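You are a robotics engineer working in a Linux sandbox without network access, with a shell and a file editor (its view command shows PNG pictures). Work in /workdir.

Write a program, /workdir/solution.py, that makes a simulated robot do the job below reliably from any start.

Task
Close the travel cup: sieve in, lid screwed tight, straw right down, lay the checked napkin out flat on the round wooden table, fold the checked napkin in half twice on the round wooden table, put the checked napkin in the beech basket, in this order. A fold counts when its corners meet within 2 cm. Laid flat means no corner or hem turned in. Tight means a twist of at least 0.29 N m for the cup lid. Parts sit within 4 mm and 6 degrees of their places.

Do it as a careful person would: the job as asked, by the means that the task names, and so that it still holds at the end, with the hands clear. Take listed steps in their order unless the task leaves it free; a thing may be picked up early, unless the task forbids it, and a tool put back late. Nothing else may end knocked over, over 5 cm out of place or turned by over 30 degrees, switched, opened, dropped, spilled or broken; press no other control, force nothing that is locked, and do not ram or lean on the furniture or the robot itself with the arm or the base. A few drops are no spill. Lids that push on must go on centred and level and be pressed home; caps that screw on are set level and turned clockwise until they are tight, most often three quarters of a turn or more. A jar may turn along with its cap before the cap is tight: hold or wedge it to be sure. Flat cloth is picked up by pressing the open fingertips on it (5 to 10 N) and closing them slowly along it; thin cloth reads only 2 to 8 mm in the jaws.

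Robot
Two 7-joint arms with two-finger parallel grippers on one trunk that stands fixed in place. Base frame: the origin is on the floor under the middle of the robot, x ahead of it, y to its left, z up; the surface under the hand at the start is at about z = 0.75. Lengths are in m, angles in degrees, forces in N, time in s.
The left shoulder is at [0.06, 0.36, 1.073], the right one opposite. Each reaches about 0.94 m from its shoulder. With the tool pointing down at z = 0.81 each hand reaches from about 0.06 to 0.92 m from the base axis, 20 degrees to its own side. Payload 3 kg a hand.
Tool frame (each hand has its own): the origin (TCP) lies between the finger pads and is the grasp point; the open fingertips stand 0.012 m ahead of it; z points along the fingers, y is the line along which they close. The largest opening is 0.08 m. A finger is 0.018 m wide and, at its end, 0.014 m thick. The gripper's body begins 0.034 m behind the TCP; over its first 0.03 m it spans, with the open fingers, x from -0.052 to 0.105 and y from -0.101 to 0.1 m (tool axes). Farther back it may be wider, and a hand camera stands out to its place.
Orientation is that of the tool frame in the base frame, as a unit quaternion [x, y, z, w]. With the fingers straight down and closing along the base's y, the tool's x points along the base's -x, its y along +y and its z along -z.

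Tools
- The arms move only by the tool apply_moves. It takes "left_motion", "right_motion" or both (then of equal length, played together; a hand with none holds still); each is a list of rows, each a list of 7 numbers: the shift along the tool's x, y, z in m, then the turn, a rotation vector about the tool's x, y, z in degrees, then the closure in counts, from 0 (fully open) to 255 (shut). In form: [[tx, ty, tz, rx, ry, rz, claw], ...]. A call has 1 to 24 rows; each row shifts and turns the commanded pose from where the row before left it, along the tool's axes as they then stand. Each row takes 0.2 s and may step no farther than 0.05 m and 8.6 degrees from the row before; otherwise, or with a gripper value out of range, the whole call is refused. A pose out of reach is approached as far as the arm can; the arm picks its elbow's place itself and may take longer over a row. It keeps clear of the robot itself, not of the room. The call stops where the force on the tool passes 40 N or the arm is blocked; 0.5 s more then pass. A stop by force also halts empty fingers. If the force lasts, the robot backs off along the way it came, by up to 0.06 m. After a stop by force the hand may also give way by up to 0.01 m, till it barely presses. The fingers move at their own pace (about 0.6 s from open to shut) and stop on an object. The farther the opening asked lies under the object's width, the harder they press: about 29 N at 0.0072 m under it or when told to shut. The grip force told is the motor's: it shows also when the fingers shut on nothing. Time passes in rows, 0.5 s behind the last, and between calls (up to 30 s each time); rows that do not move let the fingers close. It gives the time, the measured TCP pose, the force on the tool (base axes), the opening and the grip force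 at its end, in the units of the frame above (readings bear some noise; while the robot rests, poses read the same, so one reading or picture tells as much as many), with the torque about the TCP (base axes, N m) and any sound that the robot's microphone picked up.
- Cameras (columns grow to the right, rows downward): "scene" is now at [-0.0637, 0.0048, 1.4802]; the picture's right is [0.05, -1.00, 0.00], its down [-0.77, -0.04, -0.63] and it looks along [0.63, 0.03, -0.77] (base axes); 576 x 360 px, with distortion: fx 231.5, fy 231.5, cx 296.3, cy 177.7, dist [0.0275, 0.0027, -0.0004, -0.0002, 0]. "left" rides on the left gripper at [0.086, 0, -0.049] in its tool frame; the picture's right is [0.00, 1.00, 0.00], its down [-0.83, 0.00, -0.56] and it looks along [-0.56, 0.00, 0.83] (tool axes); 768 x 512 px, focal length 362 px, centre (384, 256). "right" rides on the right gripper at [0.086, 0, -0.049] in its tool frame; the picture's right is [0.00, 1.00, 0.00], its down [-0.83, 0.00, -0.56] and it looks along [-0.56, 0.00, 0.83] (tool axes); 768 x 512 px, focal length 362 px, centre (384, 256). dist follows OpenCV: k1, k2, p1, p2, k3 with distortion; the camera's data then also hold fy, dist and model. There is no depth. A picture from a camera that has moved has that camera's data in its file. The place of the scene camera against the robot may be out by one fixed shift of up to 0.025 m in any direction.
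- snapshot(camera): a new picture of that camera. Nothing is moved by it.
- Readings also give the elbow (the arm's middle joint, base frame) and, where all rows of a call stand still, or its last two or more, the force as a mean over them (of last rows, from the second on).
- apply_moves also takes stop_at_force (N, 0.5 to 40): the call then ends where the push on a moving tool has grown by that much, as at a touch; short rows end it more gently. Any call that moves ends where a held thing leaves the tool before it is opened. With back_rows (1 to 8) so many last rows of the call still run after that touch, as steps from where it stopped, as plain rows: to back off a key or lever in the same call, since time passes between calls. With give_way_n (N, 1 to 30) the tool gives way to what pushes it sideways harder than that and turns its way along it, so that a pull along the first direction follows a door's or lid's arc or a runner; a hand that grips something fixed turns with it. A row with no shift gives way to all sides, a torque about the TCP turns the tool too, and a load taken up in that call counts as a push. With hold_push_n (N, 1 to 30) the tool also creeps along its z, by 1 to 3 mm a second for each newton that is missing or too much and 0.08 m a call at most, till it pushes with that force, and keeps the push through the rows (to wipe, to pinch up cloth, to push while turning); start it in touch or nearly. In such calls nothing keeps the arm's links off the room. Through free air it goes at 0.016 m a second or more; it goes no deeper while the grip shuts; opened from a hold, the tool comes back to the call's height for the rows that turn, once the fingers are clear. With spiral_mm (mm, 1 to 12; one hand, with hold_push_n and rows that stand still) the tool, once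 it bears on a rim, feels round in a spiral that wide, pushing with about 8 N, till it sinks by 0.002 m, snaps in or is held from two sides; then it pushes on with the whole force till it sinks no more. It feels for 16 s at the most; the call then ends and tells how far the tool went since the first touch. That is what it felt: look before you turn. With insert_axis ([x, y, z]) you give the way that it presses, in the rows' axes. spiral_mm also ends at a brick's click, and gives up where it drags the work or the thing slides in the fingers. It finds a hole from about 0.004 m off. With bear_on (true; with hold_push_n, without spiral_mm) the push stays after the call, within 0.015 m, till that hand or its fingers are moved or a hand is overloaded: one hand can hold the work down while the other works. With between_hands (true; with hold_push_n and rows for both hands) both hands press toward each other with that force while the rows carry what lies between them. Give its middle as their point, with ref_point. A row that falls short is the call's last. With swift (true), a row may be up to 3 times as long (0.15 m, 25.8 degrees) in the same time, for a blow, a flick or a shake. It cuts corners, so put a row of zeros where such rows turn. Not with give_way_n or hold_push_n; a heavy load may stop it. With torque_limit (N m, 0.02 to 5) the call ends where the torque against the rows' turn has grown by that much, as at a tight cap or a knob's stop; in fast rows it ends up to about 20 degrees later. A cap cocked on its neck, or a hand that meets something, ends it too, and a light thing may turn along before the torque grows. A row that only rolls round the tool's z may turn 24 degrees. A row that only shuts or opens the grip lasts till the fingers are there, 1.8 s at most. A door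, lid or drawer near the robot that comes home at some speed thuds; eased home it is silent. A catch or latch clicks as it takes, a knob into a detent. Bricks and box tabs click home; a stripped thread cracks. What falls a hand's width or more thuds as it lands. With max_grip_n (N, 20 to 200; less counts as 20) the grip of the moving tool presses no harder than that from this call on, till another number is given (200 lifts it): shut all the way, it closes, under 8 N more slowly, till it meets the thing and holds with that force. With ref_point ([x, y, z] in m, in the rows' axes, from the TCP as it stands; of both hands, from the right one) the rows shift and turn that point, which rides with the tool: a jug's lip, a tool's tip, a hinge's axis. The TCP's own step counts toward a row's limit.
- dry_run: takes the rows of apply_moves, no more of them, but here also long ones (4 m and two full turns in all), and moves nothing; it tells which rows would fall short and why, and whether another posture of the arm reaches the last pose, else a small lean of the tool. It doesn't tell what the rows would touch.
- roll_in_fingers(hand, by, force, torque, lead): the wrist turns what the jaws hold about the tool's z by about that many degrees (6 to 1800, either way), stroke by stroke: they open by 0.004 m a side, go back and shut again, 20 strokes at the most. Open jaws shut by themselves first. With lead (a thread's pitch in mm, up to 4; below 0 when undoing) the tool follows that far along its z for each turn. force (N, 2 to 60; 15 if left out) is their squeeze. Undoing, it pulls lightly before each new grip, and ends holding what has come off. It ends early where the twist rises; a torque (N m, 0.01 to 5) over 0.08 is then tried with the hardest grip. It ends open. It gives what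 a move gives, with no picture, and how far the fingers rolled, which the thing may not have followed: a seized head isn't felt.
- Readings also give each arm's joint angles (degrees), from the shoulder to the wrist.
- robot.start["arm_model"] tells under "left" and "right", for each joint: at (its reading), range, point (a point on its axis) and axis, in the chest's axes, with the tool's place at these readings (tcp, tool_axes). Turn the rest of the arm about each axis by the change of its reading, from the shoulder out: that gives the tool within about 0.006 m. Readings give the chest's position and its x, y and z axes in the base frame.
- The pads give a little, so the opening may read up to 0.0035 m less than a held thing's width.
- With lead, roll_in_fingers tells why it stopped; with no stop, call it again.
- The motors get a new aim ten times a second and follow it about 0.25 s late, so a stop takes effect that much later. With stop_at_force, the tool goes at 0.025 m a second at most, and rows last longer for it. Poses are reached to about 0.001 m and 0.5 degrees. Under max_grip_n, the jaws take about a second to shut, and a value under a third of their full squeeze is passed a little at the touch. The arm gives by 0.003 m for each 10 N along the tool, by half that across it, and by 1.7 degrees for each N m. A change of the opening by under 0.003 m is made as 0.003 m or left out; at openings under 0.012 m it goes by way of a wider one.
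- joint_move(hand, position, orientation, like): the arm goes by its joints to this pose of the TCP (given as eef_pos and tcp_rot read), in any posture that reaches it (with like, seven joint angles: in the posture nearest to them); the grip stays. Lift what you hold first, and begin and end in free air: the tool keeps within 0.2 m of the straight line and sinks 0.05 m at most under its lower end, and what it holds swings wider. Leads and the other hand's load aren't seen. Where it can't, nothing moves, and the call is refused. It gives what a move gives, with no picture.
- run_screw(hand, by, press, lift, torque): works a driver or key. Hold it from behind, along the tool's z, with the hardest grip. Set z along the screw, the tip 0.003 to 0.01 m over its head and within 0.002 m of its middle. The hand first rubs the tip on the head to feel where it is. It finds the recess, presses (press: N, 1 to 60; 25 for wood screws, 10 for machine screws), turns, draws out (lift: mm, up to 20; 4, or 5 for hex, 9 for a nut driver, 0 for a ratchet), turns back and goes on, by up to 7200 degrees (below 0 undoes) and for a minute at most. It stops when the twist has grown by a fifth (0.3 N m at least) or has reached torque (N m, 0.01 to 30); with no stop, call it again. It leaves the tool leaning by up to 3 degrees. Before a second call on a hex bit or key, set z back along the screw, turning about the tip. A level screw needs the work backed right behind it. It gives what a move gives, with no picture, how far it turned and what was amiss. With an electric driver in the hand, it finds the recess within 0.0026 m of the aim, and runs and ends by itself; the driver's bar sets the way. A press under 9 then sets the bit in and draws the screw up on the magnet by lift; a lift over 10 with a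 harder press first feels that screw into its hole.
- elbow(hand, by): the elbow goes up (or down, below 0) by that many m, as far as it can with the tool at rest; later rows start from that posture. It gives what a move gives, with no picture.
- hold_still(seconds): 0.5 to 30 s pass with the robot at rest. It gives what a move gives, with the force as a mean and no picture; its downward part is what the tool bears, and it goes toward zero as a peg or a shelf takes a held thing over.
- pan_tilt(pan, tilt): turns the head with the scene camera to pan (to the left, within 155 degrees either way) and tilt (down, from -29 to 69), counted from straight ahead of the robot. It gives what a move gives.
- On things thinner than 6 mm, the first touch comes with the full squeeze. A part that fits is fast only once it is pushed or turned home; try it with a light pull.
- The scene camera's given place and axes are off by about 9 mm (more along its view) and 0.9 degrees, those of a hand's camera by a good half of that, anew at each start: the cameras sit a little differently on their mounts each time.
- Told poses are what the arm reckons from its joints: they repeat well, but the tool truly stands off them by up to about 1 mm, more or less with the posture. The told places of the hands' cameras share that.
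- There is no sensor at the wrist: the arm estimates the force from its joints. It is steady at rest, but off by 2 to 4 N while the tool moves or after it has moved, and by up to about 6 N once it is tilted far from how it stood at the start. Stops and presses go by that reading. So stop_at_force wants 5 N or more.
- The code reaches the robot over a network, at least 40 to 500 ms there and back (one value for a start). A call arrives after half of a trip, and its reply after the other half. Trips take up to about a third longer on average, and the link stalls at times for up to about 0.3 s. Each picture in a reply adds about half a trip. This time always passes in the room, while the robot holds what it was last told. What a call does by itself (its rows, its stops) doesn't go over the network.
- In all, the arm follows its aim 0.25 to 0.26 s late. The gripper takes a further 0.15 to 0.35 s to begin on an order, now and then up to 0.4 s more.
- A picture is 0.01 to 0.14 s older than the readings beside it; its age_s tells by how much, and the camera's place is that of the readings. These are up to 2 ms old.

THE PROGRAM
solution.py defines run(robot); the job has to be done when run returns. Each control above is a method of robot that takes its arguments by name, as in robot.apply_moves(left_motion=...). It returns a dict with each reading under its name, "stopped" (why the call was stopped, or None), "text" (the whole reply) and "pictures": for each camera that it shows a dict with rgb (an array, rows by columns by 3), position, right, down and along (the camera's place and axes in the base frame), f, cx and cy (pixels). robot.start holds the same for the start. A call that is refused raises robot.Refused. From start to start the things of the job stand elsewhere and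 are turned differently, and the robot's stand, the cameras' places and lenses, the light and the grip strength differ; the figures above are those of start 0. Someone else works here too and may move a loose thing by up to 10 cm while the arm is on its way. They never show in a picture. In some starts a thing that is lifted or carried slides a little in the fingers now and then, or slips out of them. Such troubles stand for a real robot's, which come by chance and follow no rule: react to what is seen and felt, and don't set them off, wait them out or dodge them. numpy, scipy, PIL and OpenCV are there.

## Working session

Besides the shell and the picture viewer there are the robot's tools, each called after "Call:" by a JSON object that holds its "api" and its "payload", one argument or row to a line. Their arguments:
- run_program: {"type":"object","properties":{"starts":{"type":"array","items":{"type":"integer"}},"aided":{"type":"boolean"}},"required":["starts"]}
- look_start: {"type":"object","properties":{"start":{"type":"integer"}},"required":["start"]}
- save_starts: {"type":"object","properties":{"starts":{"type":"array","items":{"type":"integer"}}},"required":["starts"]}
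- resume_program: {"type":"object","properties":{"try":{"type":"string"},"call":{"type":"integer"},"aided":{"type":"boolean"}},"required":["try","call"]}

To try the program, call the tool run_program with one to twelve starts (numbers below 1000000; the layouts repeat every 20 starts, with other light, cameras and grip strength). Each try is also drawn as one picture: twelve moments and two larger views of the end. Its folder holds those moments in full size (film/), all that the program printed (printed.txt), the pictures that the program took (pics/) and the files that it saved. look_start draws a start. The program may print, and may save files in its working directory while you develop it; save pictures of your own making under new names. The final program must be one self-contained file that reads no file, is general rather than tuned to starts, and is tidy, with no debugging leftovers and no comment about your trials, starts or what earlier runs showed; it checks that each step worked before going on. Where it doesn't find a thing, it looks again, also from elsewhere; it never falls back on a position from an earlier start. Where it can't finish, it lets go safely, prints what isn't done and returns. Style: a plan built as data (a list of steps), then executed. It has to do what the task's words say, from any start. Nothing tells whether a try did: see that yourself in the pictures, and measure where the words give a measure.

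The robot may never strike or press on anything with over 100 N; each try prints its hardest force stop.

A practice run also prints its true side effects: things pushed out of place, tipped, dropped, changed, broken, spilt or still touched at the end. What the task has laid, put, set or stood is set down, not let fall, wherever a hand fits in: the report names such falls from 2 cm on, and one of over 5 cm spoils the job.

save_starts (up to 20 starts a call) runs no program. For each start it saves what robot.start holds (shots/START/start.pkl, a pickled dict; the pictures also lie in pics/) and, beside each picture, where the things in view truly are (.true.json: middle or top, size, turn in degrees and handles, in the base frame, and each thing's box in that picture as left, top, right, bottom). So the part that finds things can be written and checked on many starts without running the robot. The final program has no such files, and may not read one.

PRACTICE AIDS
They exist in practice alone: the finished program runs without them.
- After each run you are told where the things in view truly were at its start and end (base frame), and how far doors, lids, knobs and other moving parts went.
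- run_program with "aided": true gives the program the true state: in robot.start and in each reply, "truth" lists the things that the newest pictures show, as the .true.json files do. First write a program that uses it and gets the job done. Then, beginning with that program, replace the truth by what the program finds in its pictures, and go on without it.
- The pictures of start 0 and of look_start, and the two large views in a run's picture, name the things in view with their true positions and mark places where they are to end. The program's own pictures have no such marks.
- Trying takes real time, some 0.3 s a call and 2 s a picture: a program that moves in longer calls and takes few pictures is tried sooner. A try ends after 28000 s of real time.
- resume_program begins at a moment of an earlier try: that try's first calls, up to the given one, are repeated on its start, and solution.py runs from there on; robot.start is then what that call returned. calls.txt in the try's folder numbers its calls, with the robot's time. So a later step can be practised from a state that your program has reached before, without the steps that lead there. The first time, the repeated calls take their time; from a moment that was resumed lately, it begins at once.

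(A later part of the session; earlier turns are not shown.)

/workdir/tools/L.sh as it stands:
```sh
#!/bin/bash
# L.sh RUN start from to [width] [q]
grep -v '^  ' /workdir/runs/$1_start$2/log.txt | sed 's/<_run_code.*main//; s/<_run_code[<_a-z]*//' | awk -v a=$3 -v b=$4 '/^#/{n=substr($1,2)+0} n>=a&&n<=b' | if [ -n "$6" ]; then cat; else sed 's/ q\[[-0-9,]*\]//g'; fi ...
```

```bash
cd /workdir; tools/says.sh 050 700; cat tmp/x47.py | tail -n 20; cat src/z_practice.py
```

```text
== 400: twist 0.52 FLAT 0.98 [556,-368] F1 [[-9,-15],[-6,-9]] h[1,-1] h[1,8] h[1,-1] h[2,8] F1 [[-9,-15],[-6,-9]] S[170,343,167,333] 50 l [67] r [66] d [109,3] flap,stag [61,0] psi 2.4 d [52,-16] d [58,-14] F2 19 [10,-5,0],[19,0,0],[16,1,1] 0.768 [597,-415] h[6,5] h[5,6] F2 19 [10,-5,0],[19,0,0],[16,1,1] 0.768 [597,-415] S[167,173,170,170] 25 IN 13 [0,-5,0],[6,-12,0],[8,-7,2] 0.768 [557,-733] h[4,6] h[4,7] IN 13 [0,-5,0],[6,-12,0],[8,-7,2] 0.768 [557,-733] S[170,173,168,168] 25 undone 0 t 570 
== 401: twist 0.52 FLAT 0.98 [563,-368] F1 [[-7,-6],[-4,-9]] h[0,1] h[2,10] h[0,1] h[2,9] F1 [[-7,-6],[-4,-9]] S[171,342,169,335] 50 l [67] r [67] d [96,-7] flap,stag [67,0] psi -0.2 d [68,-12] F2 11 [4,-5,0],[2,-11,0],[-1,-8,2] 0.762 [600,-409] h[8,4] h[7,4] F2 11 [4,-5,0],[2,-11,0],[-1,-8,2] 0.762 [600,-409] S[175,174,170,174] 25 IN 9 [0,-3,1],[-4,1,1],[0,6,2] 0.767 [565,-742] h[10,6] h[9,3] IN 9 [0,-3,1],[-4,1,1],[0,6,2] 0.767 [565,-742] S[164,168,169,167] 25 undone 0 t 580 
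== 405: Could not put the sieve in: the sieve does not go onto the cup Could not put the sieve in: the sieve has moved twist 0.51 FLAT 0.98 [543,-365] F1 [[-3,-5],[-5,-9]] h[1,1] h[2,10] h[0,1] h[2,10] F1 [[-3,-5],[-5,-9]] S[172,342,173,333] 50 l [71] r [51] d [101,-2] flap,stag [50,-23] psi 3.1 d [51,-13] F2 10 [4,-2,1],[3,5,8],[-1,4,6] 0.762 [554,-365] h[9,6] h[9,6] F2 10 [4,-2,1],[3,5,8],[-1,4,6] 0.762 [554,-365] S[171,182,168,166] 25 Could not even out the napkin's second fold: it does not look right h[9,6] h[9,6] F2 10 [4,-2,1],[3,5,8],[-1,4,6] 0.762 [554,-365] S[170,182,170,166] 25 Could not even out the napkin's second fold: it does not look right undone 3 t 673 
== 406: twist 0.77 FLAT 0.98 [562,-368] F1 [[-8,-5],[-4,-9]] h[0,2] h[2,9] h[1,2] h[2,9] F1 [[-8,-5],[-4,-9]] S[170,342,169,334] 50 l [69] r [66] d [97,-13] flap,stag [66,0] psi -0.6 d [68,-14] F2 9 [4,-8,0],[2,-8,1],[-1,-6,2] 0.761 [598,-427] h[6,3] h[6,3] F2 9 [4,-8,0],[2,-8,1],[-1,-6,2] 0.761 [598,-427] S[170,169,170,170] 25 IN 12 [-2,-2,0],[-4,4,1],[1,9,3] 0.767 [569,-746] h[9,6] h[9,6] IN 12 [-2,-2,0],[-4,4,1],[1,9,3] 0.767 [569,-746] S[164,167,169,168] 25 undone 0 t 680 
== 409: twist 0.5 FLAT 0.98 [560,-365] F1 [[-6,-7],[-5,-7]] h[1,0] h[2,8] h[1,-1] h[1,9] F1 [[-6,-7],[-5,-7]] S[169,340,168,331] 50 l [45] r [67] d [102,-10] flap,stag [64,23] psi -0.3 d [75,-12] d [72,-15] d [72,-12] F2 31 [4,-3,1],[30,3,6],[27,10,4] 0.764 [632,-427] h[6,1] h[7,1] F2 31 [4,-3,1],[30,3,6],[27,10,4] 0.764 [632,-427] S[164,181,172,182] 27 Could not even out the napkin's second fold: it does not look right h[5,1] h[6,1] F2 31 [4,-3,1],[30,3,6],[27,10,4] 0.764 [632,-427] S[164,181,172,182] 27 Could not even out the napkin's second fold: it does not look right undone 3 t 545 
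== 410: twist 0.55 FLAT 0.98 [562,-370] Could not fold the napkin once: a move was stopped: stopped in row 1 (right hand): the force on the tool passed its limit at 40 N (the readings are from after the stop) FLAT 0.94 [552,-369] Could not lay the napkin out flat: a move was stopped: stopped in row 4 (right hand): the force on the tool passed its limit at 40 N (the readings are from after the stop) Could not lay the napkin out flat: a move was stopped: stopped in row 4 (right hand): the force on the tool passed its limit at 40 N (the readings are from after the stop) FLAT 0.98 [565,-369] Could not lay the napkin out flat: it does not look right FLAT 0.97 [559,-370] F1 [[-5,-6],[-8,-9]] h[1,1] h[2,7]
== 411: twist 0.68 FLAT 0.98 [564,-368] F1 [[-9,-3],[-4,-5]] h[0,1] h[2,6] h[0,2] h[2,6] F1 [[-9,-3],[-4,-5]] S[170,338,169,336] 50 l [66] r [65] d [99,-11] flap,stag [65,0] psi 0.2 d [65,-14] F2 12 [3,-7,0],[4,-11,1],[-1,-8,2] 0.761 [597,-420] h[7,4] h[8,4] F2 12 [3,-7,0],[4,-11,1],[-1,-8,2] 0.761 [597,-420] S[172,170,169,174] 25 IN 8 [-1,-1,1],[-1,0,2],[2,6,3] 0.768 [566,-742] h[8,7] h[8,7] IN 8 [-1,-1,1],[-1,0,2],[2,6,3] 0.768 [566,-742] S[162,166,169,167] 25 undone 0 t 609 
== 413: twist 0.61 FLAT 0.97 [563,-368] F1 [[-6,-6],[-5,-9]] h[1,1] h[0,10] h[1,1] h[0,9] F1 [[-6,-6],[-5,-9]] S[172,342,169,336] 50 l [45] r [67] d [93,-29] flap,stag [68,26] psi -4.3 d [66,-13] Could not fold the napkin twice: the left hand fell short of its place Could not even out the napkin's first fold: the left hand fell short of its place Could not even out the napkin's first fold: the left hand fell short of its place undone 5 t 526 
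== 414: twist 0.53 FLAT 0.96 [570,-368] F1 [[-4,-7],[-4,-10]] h[1,1] h[2,11] h[1,1] h[2,11] F1 [[-4,-7],[-4,-10]] S[171,344,169,333] 50 l [63] r [67] d [98,-6] flap,stag [65,0] psi 0.5 d [67,-12] F2 7 [4,-3,0],[6,-4,1],[0,-4,2] 0.759 [596,-426] h[8,4] h[8,4] F2 7 [4,-3,0],[6,-4,1],[0,-4,2] 0.759 [596,-426] S[172,172,170,172] 25 IN 6 [-2,-2,0],[-2,-1,1],[-2,3,3] 0.767 [565,-742] h[7,1] h[7,1] IN 6 [-2,-2,0],[-2,-1,1],[-2,3,3] 0.767 [565,-742] S[164,167,169,168] 25 undone 0 t 599 
== 415: twist 0.56 FLAT 0.98 [542,-367] F1 [[-4,-5],[-4,-10]] h[1,2] h[2,11] h[0,2] h[2,10] F1 [[-4,-5],[-4,-10]] S[170,343,169,334] 50 l [68] r [66] d [96,-14] flap,stag [66,0] psi -0.7 d [68,-12] F2 5 [3,-2,1],[2,-5,1],[0,-3,2] 0.762 [557,-388] h[6,3] h[6,3] F2 5 [3,-2,1],[2,-5,1],[0,-3,2] 0.762 [557,-388] S[171,172,169,172] 25 IN 6 [0,-2,1],[-1,-1,1],[2,3,3] 0.766 [568,-741] h[4,5] h[4,5] IN 6 [0,-2,1],[-1,-1,1],[2,3,3] 0.766 [568,-741] S[164,167,169,168] 25 undone 0 t 648 
== 416: Could not put the sieve in: the sieve has moved twist 0.71 FLAT 0.97 [564,-369] F1 [[-8,-7],[-4,-9]] h[0,2] h[2,11] h[1,1] h[3,10] F1 [[-8,-7],[-4,-9]] S[170,343,169,331] 50 l [63] r [67] d [95,-22] flap,stag [67,0] psi -2.8 d [67,-12] F2 13 [4,-8,0],[2,-13,1],[0,-11,2] 0.761 [597,-434] h[6,4] h[6,4] F2 13 [4,-8,0],[2,-13,1],[0,-11,2] 0.761 [597,-434] S[174,169,169,172] 25 IN 9 [-2,0,0],[-6,3,1],[-3,8,2] 0.768 [571,-748] h[9,6] h[9,5] IN 9 [-2,0,0],[-6,3,1],[-3,8,2] 0.768 [571,-748] S[166,166,170,168] 25 undone 0 t 777 
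== 425: twist 0.53 FLAT 0.97 [548,-367] F1 [[-4,-4],[-2,-9]] h[1,0] h[1,9] h[1,2] h[2,10] F1 [[-4,-4],[-2,-9]] S[171,342,169,330] 50 l [69] r [67] d [95,-14] flap,stag [67,0] psi -0.4 d [67,-11] F2 5 [1,-2,1],[1,-1,2],[-3,0,3] 0.76 [531,-389] h[7,2] h[7,2] F2 5 [1,-2,1],[1,-1,2],[-3,0,3] 0.76 [531,-389] S[167,169,171,170] 25 IN 11 [0,1,1],[3,5,2],[5,9,3] 0.77 [565,-746] h[10,9] h[10,9] IN 11 [0,1,1],[3,5,2],[5,9,3] 0.77 [565,-746] S[165,165,169,167] 25 undone 0 t 645 
    def obstacles(*but):
        keep=dict(scene.poses); real=ob(*but)
        if 'cup' not in keep: return real
        for nm,z in(('sieve',.889),('lid',.893),('straw',.948)): scene.poses[nm]=np.r_[at(scene.place('cup'),z),0,0,0]
        both=np.vstack([ob(*but),real[real[:,2]>.9]]); scene.poses.update(keep); return both
    scene.obstacles=obstacles; scene.watch=lambda *a:None
def instrument(n,spy,arms):
    co,sf,ga,fl=n.carry_over,n.see_far_corner,n.gathered,n.is_flat
    def gathered(h): g=ga(h); say(h[0],mm([wrap(g,.058,CHECK)])); return g
    def carry_over():
        az=n.fold_azimuth; r=co(); say('flap,stag',mm(r),'psi',round(n.fold_azimuth-az,1)); return r
    def see():
        sf(); f=unit(n.fold_azimuth); v=n.loose_corner-arms.place('right'); say('d',mm([v@f,v@np.cross(UP,f)]))
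    def flat():
        ok=fl(); say('BL',mm([n.seen.bluntness(c) for c in n.seen.quad(n.azimuth)]),n.seen.checks); return ok
    n.carry_over,n.see_far_corner,n.gathered,n.is_flat=carry_over,see,gathered,flat
def tweak(plan,spy,arms,scene,cup,n,sid):
    instrument(n,spy,arms); return plan
SKIP=()
def run(robot): practise(robot,tweak,lenient=False,skip=SKIP)

# ================= practice only =================
import json, pickle, sys, traceback, builtins, time, os
IDS={0.5548: 0, 0.4359: 1, 0.5278: 2, 0.5493: 3, 0.6294: 4, 0.6533: 5, 0.5137: 6, 0.5022: 7, 0.591: 8, 0.509: 9, 0.5123: 10, 0.4705: 11, 0.6115: 12, 0.5555: 13, 0.5399: 14, 0.5135: 15, 0.5473: 16, 0.5563: 17, 0.5921: 18, 0.606: 19}
SHIFT={**dict.fromkeys((0,2,3,6,8,14,16),(0,0)),1:(.05,.1),7:(.05,.1),4:(0,.05),11:(0,.05),5:(.05,-.05),**dict.fromkeys((9,12,13,17,18,19),(.05,.05)),10:(-.1,.1),15:(.1,0)}
def log(*a):
    with open('log.txt','a') as f: builtins.print(*a,file=f)
def say(*a): log('SAY',*a)
def mm(v): return str(np.round(np.array(v,float)*1000).astype(int).tolist()).replace(' ','')
def spread(T): return int(round(1000*max(np.linalg.norm(a-c) for a in T for c in T)))
def layout_of(start):
    ref={'basket':(.651,-.656),'tray':(.656,-.101),'cup':(.611,-.141)}
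    for x in start.get('truth',[]):
        k=x['name'].split()[-1]
        if k in ref and 'centre' in x: return min(SHIFT,key=lambda i:np.hypot(*(np.array(x['centre'][:2])-ref[k]-SHIFT[i])))
    return 0
class Spy:
    def __init__(s,robot,sid,calls=0):
        s.r=robot; s.start=robot.start; s.Refused=robot.Refused; s.n=calls; s.O=np.r_[SHIFT[sid],0]; s.things={}; s.last=robot.start; s.T=None; s.cup=True
    def where(s):
        return '<'.join([f.name for f in traceback.extract_stack()[::-1] if f.name not in('where','call','snapshot','feel','follow','press','move','go','each','view','view_from','<dictcomp>','carry','do','check','execute','<listcomp>','<lambda>','run','practise','<module>')][:3])
    def snapshot(s,camera):
        r=s.r.snapshot(camera=camera); s.n+=1; w=s.where()
        for x in r.get('truth',[]): s.things[x['name'].split()[-1]]=x
        x=next((x for x in r.get('truth',[]) if x['name']=='checked napkin'),None)
        if x: s.T=np.array(x['own_corners'])-s.O
        cupwork=[f"{k}{mm(np.array(y['centre'])-s.O)}"+(f"t{y['tilt']}" if y['tilt'] else '') for y in r.get('truth',[]) if (k:=y['name'].split()[-1]) in('cup','sieve','lid','straw')] if s.cup else []
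        log(f'#{s.n} PIC {camera} {w}',*(cupwork if s.cup else (mm(s.T),x['lies_open'],x['top_z']) if x else ()))
        with open('snaps.jsonl','a') as f: f.write(json.dumps(dict(cam=camera,tag=w,call=s.n,truth=r.get('truth',[]),t=s.last['time'],pos=list(map(float,r['pictures'][camera]['position'])),**{k:s.last[k] for k in s.last if k.endswith(('eef_pos','tcp_rot','width'))}),default=lambda a:np.array(a).tolist())+'\n')
        return r
    def __getattr__(s,name):
        def call(**k):
            L=s.last=getattr(s.r,name)(**k); s.n+=1
            out=[f"{h[0]}{mm(L[h+'_eef_pos']-s.O)} F{np.round(L[h+'_force']).astype(int).tolist()} T{L[h+'_ft_torque'][2]} w{L[h+'_width']} g{L[h+'_grasp_force']:.0f} q{np.round(L[h+'_joint angles']).astype(int).tolist()}".replace(', ',',') for h in HANDS if h+'_motion' in k or k.get('hand')==h]
            extra=[l[:200] for l in L['text'].split('\n') if not l.startswith(('left_','right_','left joints','right joints','time','chest','head','truth','stop'))]
            log(f"#{s.n} t{L['time']:.0f} {s.where()}",*out,(L['stopped'] or '').split('; the commanded')[0][:160],*extra)
            return L
        return call
def report(spy,name):
    T=spy.T; x=spy.things.get('napkin')
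    if T is None: return
    if 'flat' in name: say('FLAT',x['lies_open'],mm(T.mean(0)[:2]))
    if 'once' in name or 'first' in name: say('F1',mm([(T[3]-T[0])[:2],(T[2]-T[1])[:2]]))
    if any(k in name for k in('twice','second','basket','stowed')): say('IN' if 'basket' in name or 'stowed' in name else 'F2',spread(T),mm(T-T[3])[1:-9],x['top_z'],mm(T[3][:2]))
def practise(robot,tweak=None,resume=None,lenient=True,skip=()):
    """tweak(plan,spy,arms,scene,cup,napkin,sid) -> plan; resume: state file"""
    global print
    st=pickle.load(open(resume,'rb')) if resume else None
    sid=st['sid'] if st else layout_of(robot.start)
    spy=Spy(robot,sid,st['n'] if st else 0); arms=Arms(spy); scene=Scene(arms); napkin=NapkinWork(arms,scene); cup=CupWork(arms,scene); print=say
    if st:
        arms.aim=st['aim']; scene.__dict__.update(st['scene']); napkin.__dict__.update(st['napkin']); cup.__dict__.update(st['cup'])
    plan=[s for s in make_plan(scene,cup,napkin) if not any(k in s.name for k in skip)]
    if tweak: plan=tweak(plan,spy,arms,scene,cup,napkin,sid)
    keep=lambda o:{k:v for k,v in o.__dict__.items() if k not in('arms','scene','seen') and not k.isupper() and not callable(v)}
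    def wrapped(step):
        cloth='napkin' in step.name; key=next((k for k in('sieve','tight','lid','straw','flat','once','twice','first','second','stowed','basket') if k in step.name),step.name.split()[0])
        def do():
            pickle.dump(dict(sid=sid,n=spy.n,aim=arms.aim,scene=keep(scene),napkin=keep(napkin),cup=keep(cup)),open(f"state_{key}_{spy.n}.pkl",'wb')); log('STEP',step.name,spy.n); spy.cup=not cloth
            try: step.do()
            except Failed: log(traceback.format_exc(-4)); raise
        def check():
            ok=step.check(); report(spy,step.name)
            if key in('first','second','stowed'): q=napkin.seen.quad(napkin.fold_azimuth); log('SIDES',mm(length(q-np.roll(q,-1,0))),napkin.seen.checks)
            if key=='tight': say('twist',round(cup.twist,2))
            if not ok and cloth and lenient: say('CHECK SAYS NO')
            return ok or (cloth and lenient)
        return step._replace(do=do,check=check,tries=(1 if cloth else 3) if lenient else step.tries)
    hems=Napkin.hems
    def spied(self,*a):
        h=hems(self,*a); log('HEMS',mm([x.short for x in h]),round(float(self.top_corner(*a)[1]),2)); return h
    Napkin.hems=spied
    say(sid)
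    for part in ([[s for s in plan if ('napkin' in s.name)==c] for c in(False,True)] if lenient else [plan]):
        try: say('undone',len(execute([wrapped(s) for s in part],(Failed,robot.Refused))),'t',round(spy.last['time'])); cup.park_left()
        except Exception as e: log(traceback.format_exc()); say('CRASH',repr(e)[:100])
```

```bash
cd /workdir; grep -n "STEP" runs/050_start413/log.txt | tail -n 6; n=$(grep "STEP fold the napkin twice" runs/050_start413/log.txt | head -1 | awk '{print $NF}'); tools/L.sh 050 413 $((n+8)) $((n+60)) 330 q
```

```text
152:STEP lay the napkin out flat 144
194:STEP fold the napkin once 184
217:STEP even out the napkin's first fold 205
228:STEP fold the napkin twice 209
280:STEP even out the napkin's first fold 239
298:STEP even out the napkin's first fold 241
#217 t472 travel<look<fold_twice r[606,-366,1089] F[4,0,2] T0.31 w0.08 g0 q[-5,26,11,78,-2,100,6] 
#218 PIC right look<fold_twice [[725,-423,751],[394,-433,751],[385,-429,751],[719,-417,751]] 0.5 0.766
#219 t476 travel<set_elbow<take_end r[421,-511,998] F[2,0,0] T0.12 w0.08 g0 q[-15,-16,1,147,1,48,-105] 
#220 t481 swing<set_elbow<take_end r[422,-512,999] F[2,0,-1] T0.07 w0.08 g0 q[-109,74,108,141,-67,88,-56] 
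#221 t484 travel<land<take_up r[421,-419,835] F[2,0,0] T0.17 w0.08 g0 q[-95,75,83,147,-88,73,-41] 
#222 t486 travel<land<take_up l[408,-279,836] F[-1,0,0] T0.17 w0.0797 g0 q[36,48,25,86,-25,50,-18] 
#223 t489 land<take_up<scoop l[409,-279,768] F[-2,0,1] T0.06 w0.0797 g0 q[38,56,22,84,-27,46,-18] r[420,-419,767] F[2,0,2] T0.18 w0.08 g0 q[-90,77,72,144,-97,69,-39] 
#224 t490 land<take_up<scoop l[409,-279,763] F[-2,3,7] T-0.06 w0.0797 g0 q[38,56,22,84,-27,45,-18] r[420,-419,764] F[2,-1,6] T0.14 w0.08 g0 q[-90,77,72,144,-98,68,-38] 
#225 t495 take_up<scoop<take_end l[446,-282,763] F[-8,-1,22] T0.14 w0.0096 g18 q[38,60,22,76,-27,48,-21] r[457,-416,764] F[-2,-1,21] T0.21 w0.0042 g21 q[-85,78,72,138,-96,68,-40] 
#226 t496 take_up<scoop<take_end l[445,-278,771] F[0,-4,-1] T0.05 w0.0035 g5 q[37,59,23,77,-26,49,-22] r[457,-417,776] F[2,3,0] T0.07 w0.0035 g21 q[-85,77,74,138,-93,69,-41] 
#227 t499 take_end<fold_twice l[343,-281,778] F[0,-2,0] T0.2 w0.0035 g5 q[34,50,28,97,-22,36,-15] r[353,-421,778] F[3,1,-1] T0.3 w0.0035 g21 q[-99,74,74,152,-90,70,-45] 
#228 PIC left gathered<gathered<carry_over [[618,-446,751],[352,-430,765],[352,-418,769],[614,-441,751]] 0.43 0.798
SAY l [45]
#229 PIC right gathered<gathered<carry_over [[618,-446,751],[352,-430,765],[352,-417,769],[614,-441,751]] 0.43 0.798
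SAY r [67]
#230 t504 carry_over<carry_over<fold_twice l[518,-281,802] F[-1,-2,0] T0.1 w0.0035 g5 q[35,62,22,67,-26,50,-27] r[524,-421,801] F[2,2,1] T0.16 w0.0035 g21 q[-80,78,76,129,-91,68,-44] 
#231 PIC right see_far_corner<see<carry_over [[618,-446,751],[524,-430,788],[524,-418,792],[615,-441,751]] 0.26 0.82
SAY d [93,-29]
SAY flap,stag [68,26] psi -4.3
#232 t507 lay_end<fold_twice l[579,-294,772] F[-2,0,0] T0.06 w0.0035 g6 q[42,86,20,25,-23,62,-42] r[551,-431,771] F[4,-1,6] T0.18 w0.0045 g21 q[-75,79,73,122,-93,67,-41] 
#233 t508 lay_end<fold_twice l[579,-293,768] F[-2,-1,1] T0.04 w0.0035 g5 q[42,86,20,26,-23,61,-42] r[551,-431,771] F[5,0,6] T0.18 w0.0045 g21 q[-75,79,73,122,-93,67,-41]  left hand out of reach, approached as far as the arm can: row 2 (row 2: the arm is stretched; short by 0.0 m and 0.0 degrees)
#234 PIC right see_far_corner<see<lay_end [[617,-447,751],[550,-441,758],[552,-429,760],[613,-441,751]] 0.25 0.791
SAY d [66,-13]
#235 t511 lay_end<fold_twice l[599,-294,771] F[-2,0,6] T0.01 w0.04 g0 q[42,92,21,16,-23,58,-44] r[570,-432,768] F[0,0,4] T0.21 w0.0397 g0 q[-72,80,72,118,-92,67,-42] 
#236 t513 lay_end<fold_twice l[598,-294,824] F[-2,1,1] T0.07 w0.0403 g0 q[44,92,22,7,-23,67,-46] r[569,-432,826] F[1,0,1] T0.05 w0.0397 g0 q[-75,76,78,121,-87,70,-43] 
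#237 t514 lift_off<lay_end<fold_twice l[600,-295,874] F[-3,0,2] T0.09 w0.0403 g0 q[43,90,46,6,-48,72,-45] r[560,-441,906] F[4,1,1] T0.23 w0.0397 g0 q[-80,73,88,124,-79,76,-45]  left hand out of reach, approached as far as the arm can: row 3 (row 3: joint 4 at its end (1 is at the shoulder); short by 0.034 m and 0.0 degrees)
Traceback (most recent call last):
<run_path>.Failed: the left hand fell short of its place

SAY Could not fold the napkin twice: the left hand fell short of its place
#238 t517 let_go l[600,-295,880] F[-2,1,0] T0.11 w0.0502 g0 q[43,89,46,6,-47,72,-45] r[560,-442,906] F[4,1,1] T0.22 w0.0496 g0 q[-80,73,88,123,-79,76,-45] 
#239 t518 travel<keep_left_clear<look l[600,-295,901] F[-1,0,2] T0.11 w0.0534 g0 q[43,87,51,6,-52,74,-45]  left hand out of reach, approached as far as the arm can: row 2 (row 2: joint 4 at its end (1 is at the shoulder); short by 0.036 m and 1.0 degrees)
STEP even out the napkin's first fold 239
#240 t520 travel<keep_left_clear<look l[600,-294,901] F[0,-1,2] T-0.01 w0.08 g0 q[43,88,51,5,-52,74,-45]  left hand out of reach, approached as far as the arm can: row 2 (row 2: joint 4 at its end (1 is at the shoulder); short by 0.036 m and 1.0 degrees)
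Traceback (most recent call last):
<run_path>.Failed: the left hand fell short of its place

SAY Could not even out the napkin's first fold: the left hand fell short of its place
#241 t522 let_go l[600,-294,901] F[0,-1,2] T0.0 w0.0499 g0 q[43,88,51,5,-52,74,-45] r[560,-442,906] F[4,1,1] T0.22 w0.0496 g0 q[-80,73,88,123,-79,76,-45] 
STEP even out the napkin's first fold 241
#242 t524 travel<keep_left_clear<look l[600,-294,902] F[-1,0,2] T-0.01 w0.0531 g0 q[42,87,56,7,-58,75,-44]  left hand out of reach, approached as far as the arm can: row 2 (row 2: joint 4 at its end (1 is at the shoulder); short by 0.036 m and 1.0 degrees)
Traceback (most recent call last):
<run_path>.Failed: the left hand fell short of its place

SAY Could not even out the napkin's first fold: the left hand fell short of its place
#243 t526 let_go l[600,-294,902] F[-1,-1,2] T0.0 w0.0499 g0 q[42,87,56,7,-58,75,-44] r[560,-442,906] F[4,1,1] T0.21 w0.0496 g0 q[-80,73,88,123,-79,76,-45] 
SAY undone 5 t 526
```

```bash
cd /workdir; cat src/e_arms.py; cat src/f_scene.py
```

```text
# ---------------------------------------------------------------- the arms
#
# A waypoint is a dict. "to" and "z" give the grasp point and "by" shifts it; "azimuth" is the direction in which
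# the hand's camera stands out and "turn" changes it; "lean" is the level vector, in degrees, toward which the
# fingers lean from straight down; "jaws" is the opening; "rows" is the least number of rows to take.

SHOULDER = {"left": np.array([0.06, 0.36, 1.073]), "right": np.array([0.06, -0.36, 1.073])}
MID_AZIMUTH = {"left": 100.0, "right": 240.0}
CAMERA_PLACE, CAMERA_TILT = np.array([0.086, 0.0, -0.049]), 34.2
OPEN, LEVEL = 0.08, np.zeros(3)
LEANS = sorted(range(-35, 66), key=abs)
PARK = {"left": dict(to=(0.42, 0.30, 1.08), azimuth=110, lean=LEVEL, jaws=OPEN),
        "right": dict(to=(0.50, -0.55, 1.08), azimuth=200, lean=LEVEL, jaws=OPEN)}
# Joint angles of the right arm: its elbow up as usual, out of the left arm's way, and inward for the table's edge.
ELBOW_UP, ELBOW_OUT = [0, 0, 0, 135, 0, 55, -90], [-85, 40, 55, 145, -80, 40, -41]
ELBOW_IN = [5, 20, -50, 148, 90, 65, -72]


def tool_axes(azimuth, lean):
    upright = np.stack([unit(azimuth), unit(azimuth - 90), -UP], 1)
    return cv2.Rodrigues(np.radians([lean[1], -lean[0], 0.0]))[0] @ upright


def hand_boxes(jaws):
    """The hand as boxes in the tool's axes, each with its least and greatest x, y and z; the last four are fingers."""
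    y = jaws / 2
    return np.array([[-.031, .031, -.102, .102, -.11, -.034], [-.053, 0, -.019, .019, -.085, -.043],
                     [.068, .106, -.016, .016, -.075, -.034], [0, .08, -.008, .008, -.10, -.05],
                     [-.046, .046, -.02, .02, -.3, -.1], [-.036, .036, -.036, .036, -.3, -.1],
                     [-.02, .02, -.046, .046, -.3, -.1],
                     [-.01, .01, y, y + .015, -.01, .012], [-.012, .012, y, y + .026, -.034, -.008],
                     [-.01, .01, -y - .015, -y, -.01, .012], [-.012, .012, -y - .026, -y, -.034, -.008]])


def clearance(points, pose):
    """How near the hand at a full waypoint comes to any of the points, up to 3 cm; below zero inside it."""
    local = (points - pose["to"]) @ tool_axes(pose["azimuth"], pose["lean"])
    local = local[((local > (-0.085, -0.135, -0.33)) & (local < (0.14, 0.135, 0.045))).all(1), None]
    boxes = hand_boxes(pose.get("jaws", OPEN))
    return box_distance(np.maximum(boxes[:, 0::2] - local, local - boxes[:, 1::2])).min(initial=0.03)


def spare_reach(hand, pose):
    """How far the wrist at a full waypoint stays from the far and the near end of the arm's reach."""
    fingers = tool_axes(pose["azimuth"], pose["lean"])[:, 2]
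    wrist = pose["to"] - 0.207 * fingers - SHOULDER[hand]
    along = wrist @ fingers
    stretch = np.hypot(along, np.sqrt(max(wrist @ wrist - along ** 2, 0)) - 0.088)
    return min(0.719 - stretch, stretch - 0.215)


def reaching(hand, place, azimuth, toward=None, spare=0.008, lean=LEVEL):
    """The waypoint at a place with the least further lean, along `toward`, that leaves the arm reach to spare."""
    toward = normed(at(place - SHOULDER[hand])) if toward is None else toward
    best = (-np.inf, None)
    for angle in LEANS:
        pose = dict(to=place, azimuth=azimuth, lean=lean + angle * toward)
        best = max(best, (spare_reach(hand, pose), pose), key=lambda pair: pair[0])
        if best[0] >= spare:
            break
    return best[1]


def within_reach(hand, pose):
    """The waypoint, shifted level toward or away from the shoulder if the arm would not get there."""
    outward = normed(at(pose["to"] - SHOULDER[hand]))
    poses = [dict(pose, to=pose["to"] + 0.01 * shift * outward) for shift in sorted(range(-30, 20), key=abs)]
    return next((shifted for shifted in poses if spare_reach(hand, shifted) > 0.02), pose)


def looking_at(target, distance, azimuth, lean=0.0, above=12.0):
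    """The waypoint from which the hand's camera sees the target that many degrees above its picture's middle."""
    angle = np.radians(CAMERA_TILT - above)
    sight = CAMERA_PLACE + distance * np.array([-np.sin(angle), 0, np.cos(angle)])
    lean = lean * unit(azimuth)
    return dict(to=target - tool_axes(azimuth, lean) @ sight, azimuth=azimuth, lean=lean)


class Arms:
    """Leads the hands through waypoints and keeps track of what they were last told."""

    def __init__(self, robot):
        self.robot, self.state = robot, robot.start
        self.aim = {hand: self.measured(hand) for hand in HANDS}

    def place(self, hand):
        return np.array(self.state[hand + "_eef_pos"])

    def axes(self, hand):
        return Rotation.from_quat(self.state[hand + "_tcp_rot"]).as_matrix()

    def width(self, hand):
        return self.state[hand + "_width"]

    def measured(self, hand):
        """The hand's state as a vector: place, azimuth, lean and opening."""
        camera, _, fingers = self.axes(hand).T
        lean = normed(fingers[:2]) * np.degrees(np.arctan2(length(fingers[:2]), -fingers[2]))
        azimuth = heading(Rotation.from_rotvec([-lean[1], lean[0], 0], degrees=True).apply(camera))
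        return np.r_[self.place(hand), wrap(azimuth, MID_AZIMUTH[hand]), lean, self.width(hand)]

    def bodies(self, hand):
        """The corners of the hand's boxes, where they now are."""
        corners = [list(itertools.product(*box.reshape(3, 2))) for box in hand_boxes(self.width(hand))]
        return self.place(hand) + np.array(corners) @ self.axes(hand).T

    @staticmethod
    def waypoint(aim):
        return dict(to=aim[:3], azimuth=aim[3], lean=at(aim[4:6]), jaws=aim[6])

    @staticmethod
    def advanced(hand, before, way):
        """The aim at a waypoint; the hand leans further where the arm would not get there otherwise."""
        aim = before.copy()
        to = way.get("to", ())
        aim[:len(to)] = to
        aim[2] = way.get("z", aim[2])
        aim[:3] += way.get("by", 0)
        aim[3] = wrap(way.get("azimuth", aim[3]), MID_AZIMUTH[hand]) + way.get("turn", 0)
        aim[4:6] = way.get("lean", aim[4:6])[:2]
        aim[6] = way.get("jaws", aim[6])
        if length((aim - before)[:3]) > 0.005:
            aim[4:6] = reaching(hand, aim[:3], aim[3], spare=0.001, lean=at(aim[4:6]))["lean"][:2]
        return aim

    def paths(self, ways, step=0.04, turn=8):
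        """The aims, row by row, that take the hands through their waypoints together."""
        paths = {hand: [self.aim[hand]] for hand in ways}
        for stage in itertools.zip_longest(*ways.values(), fillvalue={}):
            goals = [self.advanced(hand, paths[hand][-1], way) for hand, way in zip(ways, stage)]
            changes = np.array([goal - paths[hand][-1] for hand, goal in zip(ways, goals)])
            rows = max(max(way.get("rows", 1) for way in stage), length(changes[:, :3]).max() / step,
                       (np.abs(changes[:, 3]) + length(changes[:, 4:6])).max() / turn)
            for hand, goal in zip(ways, goals):
                paths[hand] += list(np.linspace(paths[hand][-1], goal, int(np.ceil(rows - 1e-6)) + 1)[1:])
        return paths

    @staticmethod
    def row(before, after):
        axes = tool_axes(before[3], before[4:6])
        turn = Rotation.from_matrix(axes.T @ tool_axes(after[3], after[4:6])).as_rotvec(degrees=True)
        return np.r_[axes.T @ (after - before)[:3], turn].tolist() + [round(255 * (1 - np.clip(after[6] / OPEN, 0, 1)))]

    def aim_after(self, hand, path, push):
        """What the hand is told once a call along this path has ended."""
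        now, stop, aim = self.measured(hand), self.state["stopped"], path[-1].copy()
        if stop:
            row = re.search(r"row (\d+)", stop)
            last = min(int(row.group(1)), len(path) - 1) if row else len(path) - 1
            aim, step = path[last].copy(), path[last] - path[last - 1]
            if "row's line" in stop and step[:3].any():
                aim[:6] += step[:6] * ((now - aim)[:3] @ step[:3]) / (step[:3] @ step[:3])
            else:
                aim[:6] = now[:6]
        elif push:
            fingers = tool_axes(aim[3], aim[4:6])[:, 2]
            aim[:3] += fingers * ((now - aim)[:3] @ fingers + 0.0003 * push)
        elif length(self.state[hand + "_force"]) < 8:
            for part, tolerance in ((slice(0, 3), 0.0016), (slice(3, 6), 1.0)):
                if np.abs(now - aim)[part].max() > tolerance:
                    aim[part] = now[part]
        return aim

    def feel(self, ways, step=0.04, turn=8, **options):
        """Move the hands, each through its list of waypoints; returns why they were stopped, or None."""
        return self.follow(self.paths(ways, step, turn), **options)

    def follow(self, paths, **options):
        for first in range(0, max(map(len, paths.values())) - 1, 24):
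            parts = {hand: path[first:first + 25] for hand, path in paths.items()}
            motions = {hand + "_motion": list(map(self.row, part, part[1:])) for hand, part in parts.items()}
            self.state = self.robot.apply_moves(**motions, **options)
            for hand, part in parts.items():
                self.aim[hand] = self.aim_after(hand, part, options.get("hold_push_n"))
            if self.state["stopped"]:
                return self.state["stopped"]
        return None

    def remainder(self, paths, pressing):
        """What is left of the paths after a stop; hands that are pressing go on at the height they have come to."""
        weights = np.array([1, 1, not pressing, 0.002, 0.002, 0.002, 1])
        gaps = sum(length((np.array(path) - self.aim[hand]) * weights) for hand, path in paths.items())
        done = np.nonzero(gaps < gaps.min() + 1e-5)[0][-1]
        rises = {hand: (self.aim[hand] - path[done]) * (weights == 0) for hand, path in paths.items()}
        return {hand: [self.aim[hand]] + [aim + rises[hand] for aim in path[done + 1:]] for hand, path in paths.items()}

    def press(self, ways, push, step=0.04, turn=8):
        """As `feel`, bearing down with that force all the way, and going on from wherever a jolt ends the move."""
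        paths = self.paths(ways, step, turn)
        for _ in range(10):
            if not self.follow(paths, hold_push_n=push):
                return
            paths = self.remainder(paths, True)
        raise Failed("the fingers keep catching on the cloth")

    def move(self, ways, step=0.04, turn=8, **options):
        """As `feel`, for moves that have to arrive. Cloth that settles between narrow jaws does not end them."""
        paths, narrow = self.paths(ways, step, turn), max(map(self.width, ways)) < 0.03
        stop = self.follow(paths, **options)
        if stop and narrow and "left the tool" in stop:
            stop = self.follow(self.remainder(paths, False), **options)
        if stop:
            raise Failed("a move was stopped: " + stop.split(";")[0])
        for hand, path in paths.items():
            if length(self.place(hand) - path[-1][:3]) > 0.012:
                raise Failed(f"the {hand} hand fell short of its place")

    def swing(self, hand, like, waypoint=None):
        """Bring an arm into the posture nearest to these joint angles, with its hand at or just over a waypoint."""
        goal = self.advanced(hand, self.aim[hand], waypoint or {})
        orientation = Rotation.from_matrix(tool_axes(goal[3], goal[4:6])).as_quat().tolist()
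        for rise in (0, 0.02, 0.04, 0.06):
            with suppress(self.robot.Refused):
                position = (goal[:3] + rise * UP).tolist()
                self.state = self.robot.joint_move(hand=hand, position=position, orientation=orientation, like=like)
                self.aim[hand][:6] = self.measured(hand)[:6]
                return
        raise Failed(f"the {hand} arm finds no way into its posture")

    def go(self, hand, *way, **options):
        self.move({hand: way}, **options)

    def each(self, hands, *way, **options):
        """Move several hands through the same waypoints."""
        self.move({hand: way for hand in hands}, **options)


# ---------------------------------------------------------------- the scene

class Scene:
    """What the robot knows of the things on the table, and how it gets about between them and looks at them."""

    def __init__(self, arms):
        self.arms = arms
        self.mounts = {hand: np.zeros(6) for hand in HANDS}
        self.poses = {}
        self.in_cup = ["cup"]
        self.napkin_place = None

    def place(self, name):
        return self.poses[name][:3].copy()

    def view(self, hand):
        picture = self.arms.robot.snapshot(camera=hand)["pictures"][hand]
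        return View(picture, self.mounts[hand], self.arms.bodies(hand)[-4:])

    def view_from(self, hand, waypoint):
        self.travel(hand, within_reach(hand, waypoint), dict(rows=2))
        return self.view(hand)

    def bodies(self):
        """The rigid things as convex bodies."""
        solids = {"cup": circles((0.031, 0.02), (0.028, -CUP_HEIGHT), count=18),
                  "sieve": circles((0.027, 0.0), (0.027, -SIEVE_HEIGHT), count=18),
                  "lid": circles((0.008, LID_HEIGHT - LID_SKIRT), (0.031, 0.0), (0.031, -LID_SKIRT), count=18),
                  "straw": circles((0.004, 0.0), (0.004, -STRAW_LENGTH), count=4),
                  "block": circles((0.018, 0.0), (0.018, -0.04), count=8),
                  "tray": SHAPES["tray"].points * [1.01, 1.01, 1],
                  "basket": SHAPES["basket"].points * [1.015, 1.015, 1]}
        return {name: placed(solid, self.poses[name]) for name, solid in solids.items() if name in self.poses}

    def obstacles(self, *but):
        """Points spread over the rigid things, leaving out those named."""
        points = [np.array([[0.0, 0.0, -1.0]])]
        for name, body in self.bodies().items():
            if name in TURNS and name not in but:
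                rim = body[body[:, 2] > body[:, 2].max() - 0.001]
                points.append(hull(rim, rim[:, :2], 80)[0])
            elif name not in but:
                ring = len(body) // (3 if name == "lid" else 2)
                levels = int(np.ptp(body[:, 2]) / 0.012) + 2
                top, bottom = body[-2 * ring:-ring], body[-ring:]
                points += [body, *np.linspace(top, bottom, levels), *np.linspace(top, top.mean(0), 3)]
        return np.vstack(points)

    def outside(self, name, points):
        """How far the points lie outside the rim of the tray or the basket, seen from above; below zero inside it."""
        pose, half = self.poses[name], SHAPES[name].points[:, :2].max(0)
        beyond = np.abs((points - pose[:3]) @ np.stack([unit(pose[5]), unit(pose[5] + 90)], 1)) - half + 0.01
        return box_distance(beyond) - 0.01

    def free(self, points, overhang=0.0):
        """How far the points of the table's top lie from the tray, the basket and the table's edge."""
        edge = TABLE_RADIUS - 0.012 + overhang - length((points - self.place("table"))[..., :2])
        return np.min([edge, self.outside("tray", points), self.outside("basket", points)], 0)

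    def travel(self, hand, waypoint, *then, **options):
        """Take an empty hand to a waypoint: up as far as the things in the way ask, across, and down."""
        arms = self.arms
        other = arms.bodies(HANDS[hand == "left"]).reshape(-1, 3)
        points, start = np.vstack([self.obstacles(), other]), arms.aim[hand]
        goal = arms.waypoint(arms.advanced(hand, start, waypoint))
        for height in (0.84, 0.90, 0.98, 1.05):
            way = [dict(z=max(start[2], height)), dict(goal, z=max(goal["to"][2], height))]
            lowest = min(way[0]["z"], way[1]["z"]) - 1e-6
            across = [aim for aim in arms.paths({hand: way}, 0.02, 5)[hand] if aim[2] > lowest]
            if min(clearance(points, arms.waypoint(aim)) for aim in across) > 0.02:
                break
        arms.go(hand, *way, goal, *then, **options)

    def first_glance(self):
        """Rough places of the cup and the napkin from the head's camera."""
        for attempt, pan in enumerate((None, 0, -30, 30)):
            if attempt:
                self.arms.move({hand: [dict(PARK[hand], to=(0.4, 0.5 * SIDE[hand], 1.15))] for hand in HANDS})
                self.arms.state = self.arms.robot.pan_tilt(pan=pan, tilt=50)
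            view = View(self.arms.robot.snapshot(camera="scene")["pictures"]["scene"])
            cup, napkin = blob(view, teal, 0.06, TABLE + 0.06), blob(view, green, 0.05, TABLE + 0.015)
            if cup is not None and napkin is not None:
                return cup, napkin
        raise Failed("the cup or the napkin is not to be seen")

    def calibrated_views(self, hand, sights):
        """Look from all these places and learn from the pictures how the hand's camera sits."""
        self.mounts[hand] = np.zeros(6)
        views = [self.view_from(hand, dict(sight, jaws=OPEN)) for sight in sights]
        pads = self.arms.place(hand) + PAD_PLACES @ self.arms.axes(hand).T
        self.mounts[hand], features = calibrate(views[::-1], pads)
        if features < 100:
            raise Failed(f"the {hand} camera finds too little to go by")
        return [View(view.picture, self.mounts[hand], view.fingers) for view in views]

    def survey(self):
        cup, napkin = self.first_glance()
        cup, napkin, between = at(cup, TABLE + 0.05), at(napkin, TABLE), at(0.7 * cup + 0.3 * napkin, TABLE + 0.04)
        self.napkin_place, self.poses = napkin, {}
        self.travel("left", PARK["left"])
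        views = self.calibrated_views("right", [
            looking_at(between, 0.32, 120), looking_at(cup, 0.31, 190, -15), looking_at(between, 0.36, 200, 20),
            looking_at(cup + 0.1 * UP, 0.30, 215), looking_at(cup, 0.32, 270), looking_at(between, 0.33, 345, -10),
            looking_at(napkin, 0.36, 300), looking_at(napkin + (0.05, -0.08, 0), 0.42, 180, 24)])
        self.travel("right", PARK["right"])
        self.calibrated_views("left", [
            looking_at(cup, 0.33, 170, 0), looking_at(cup, 0.31, 125, -25), looking_at(cup, 0.32, 90, -10),
            looking_at(cup, 0.38, 55, -15), looking_at(cup + (0, 0.06, 0), 0.33, 10, -5)])
        self.travel("left", PARK["left"])
        for name in STANDING:
            found = find(views, name, *((napkin, 0.5) if name in ("basket", "table") else (cup, 0.2)))
            if found.support.max() >= 0.55:
                self.note(name, found.pose)

    def is_known(self):
        return all(name in self.poses for name in STANDING)

    def note(self, name, pose):
        """Record where a thing is, and with it whatever it holds or is held by."""
        self.poses[name] = pose
        if name in self.in_cup:
            for part in self.in_cup:
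                self.poses[part][:2] = pose[:2]
        elif name == "straw":
            self.poses["block"] = np.r_[at(pose, TRAY_FLOOR + 0.04), 0, 0, 0]

    def refind(self, views, name, reach=0.12, needed=0.55):
        """Bring a thing's pose up to date; returns whether the views show it."""
        found = find(views, name, self.place(name), reach, self.place(name)[2])
        if found.support.min() >= needed:
            self.note(name, found.pose)
        return found.support.min() >= needed

    def watch(self, view, name):
        """Look for a thing anew if the view shows its place and it no longer stands there."""
        pose, shape = self.poses[name], SHAPES[name]
        if view.shows(view.pixels(placed(shape.points, pose))).mean() > 0.6:
            if fit([view], shape, pose, [0.001, 0.001, 0, 0, 0, 0.3], (3, 2)).support[0] < 0.4:
                self.refind([view], name, needed=0.8)
```

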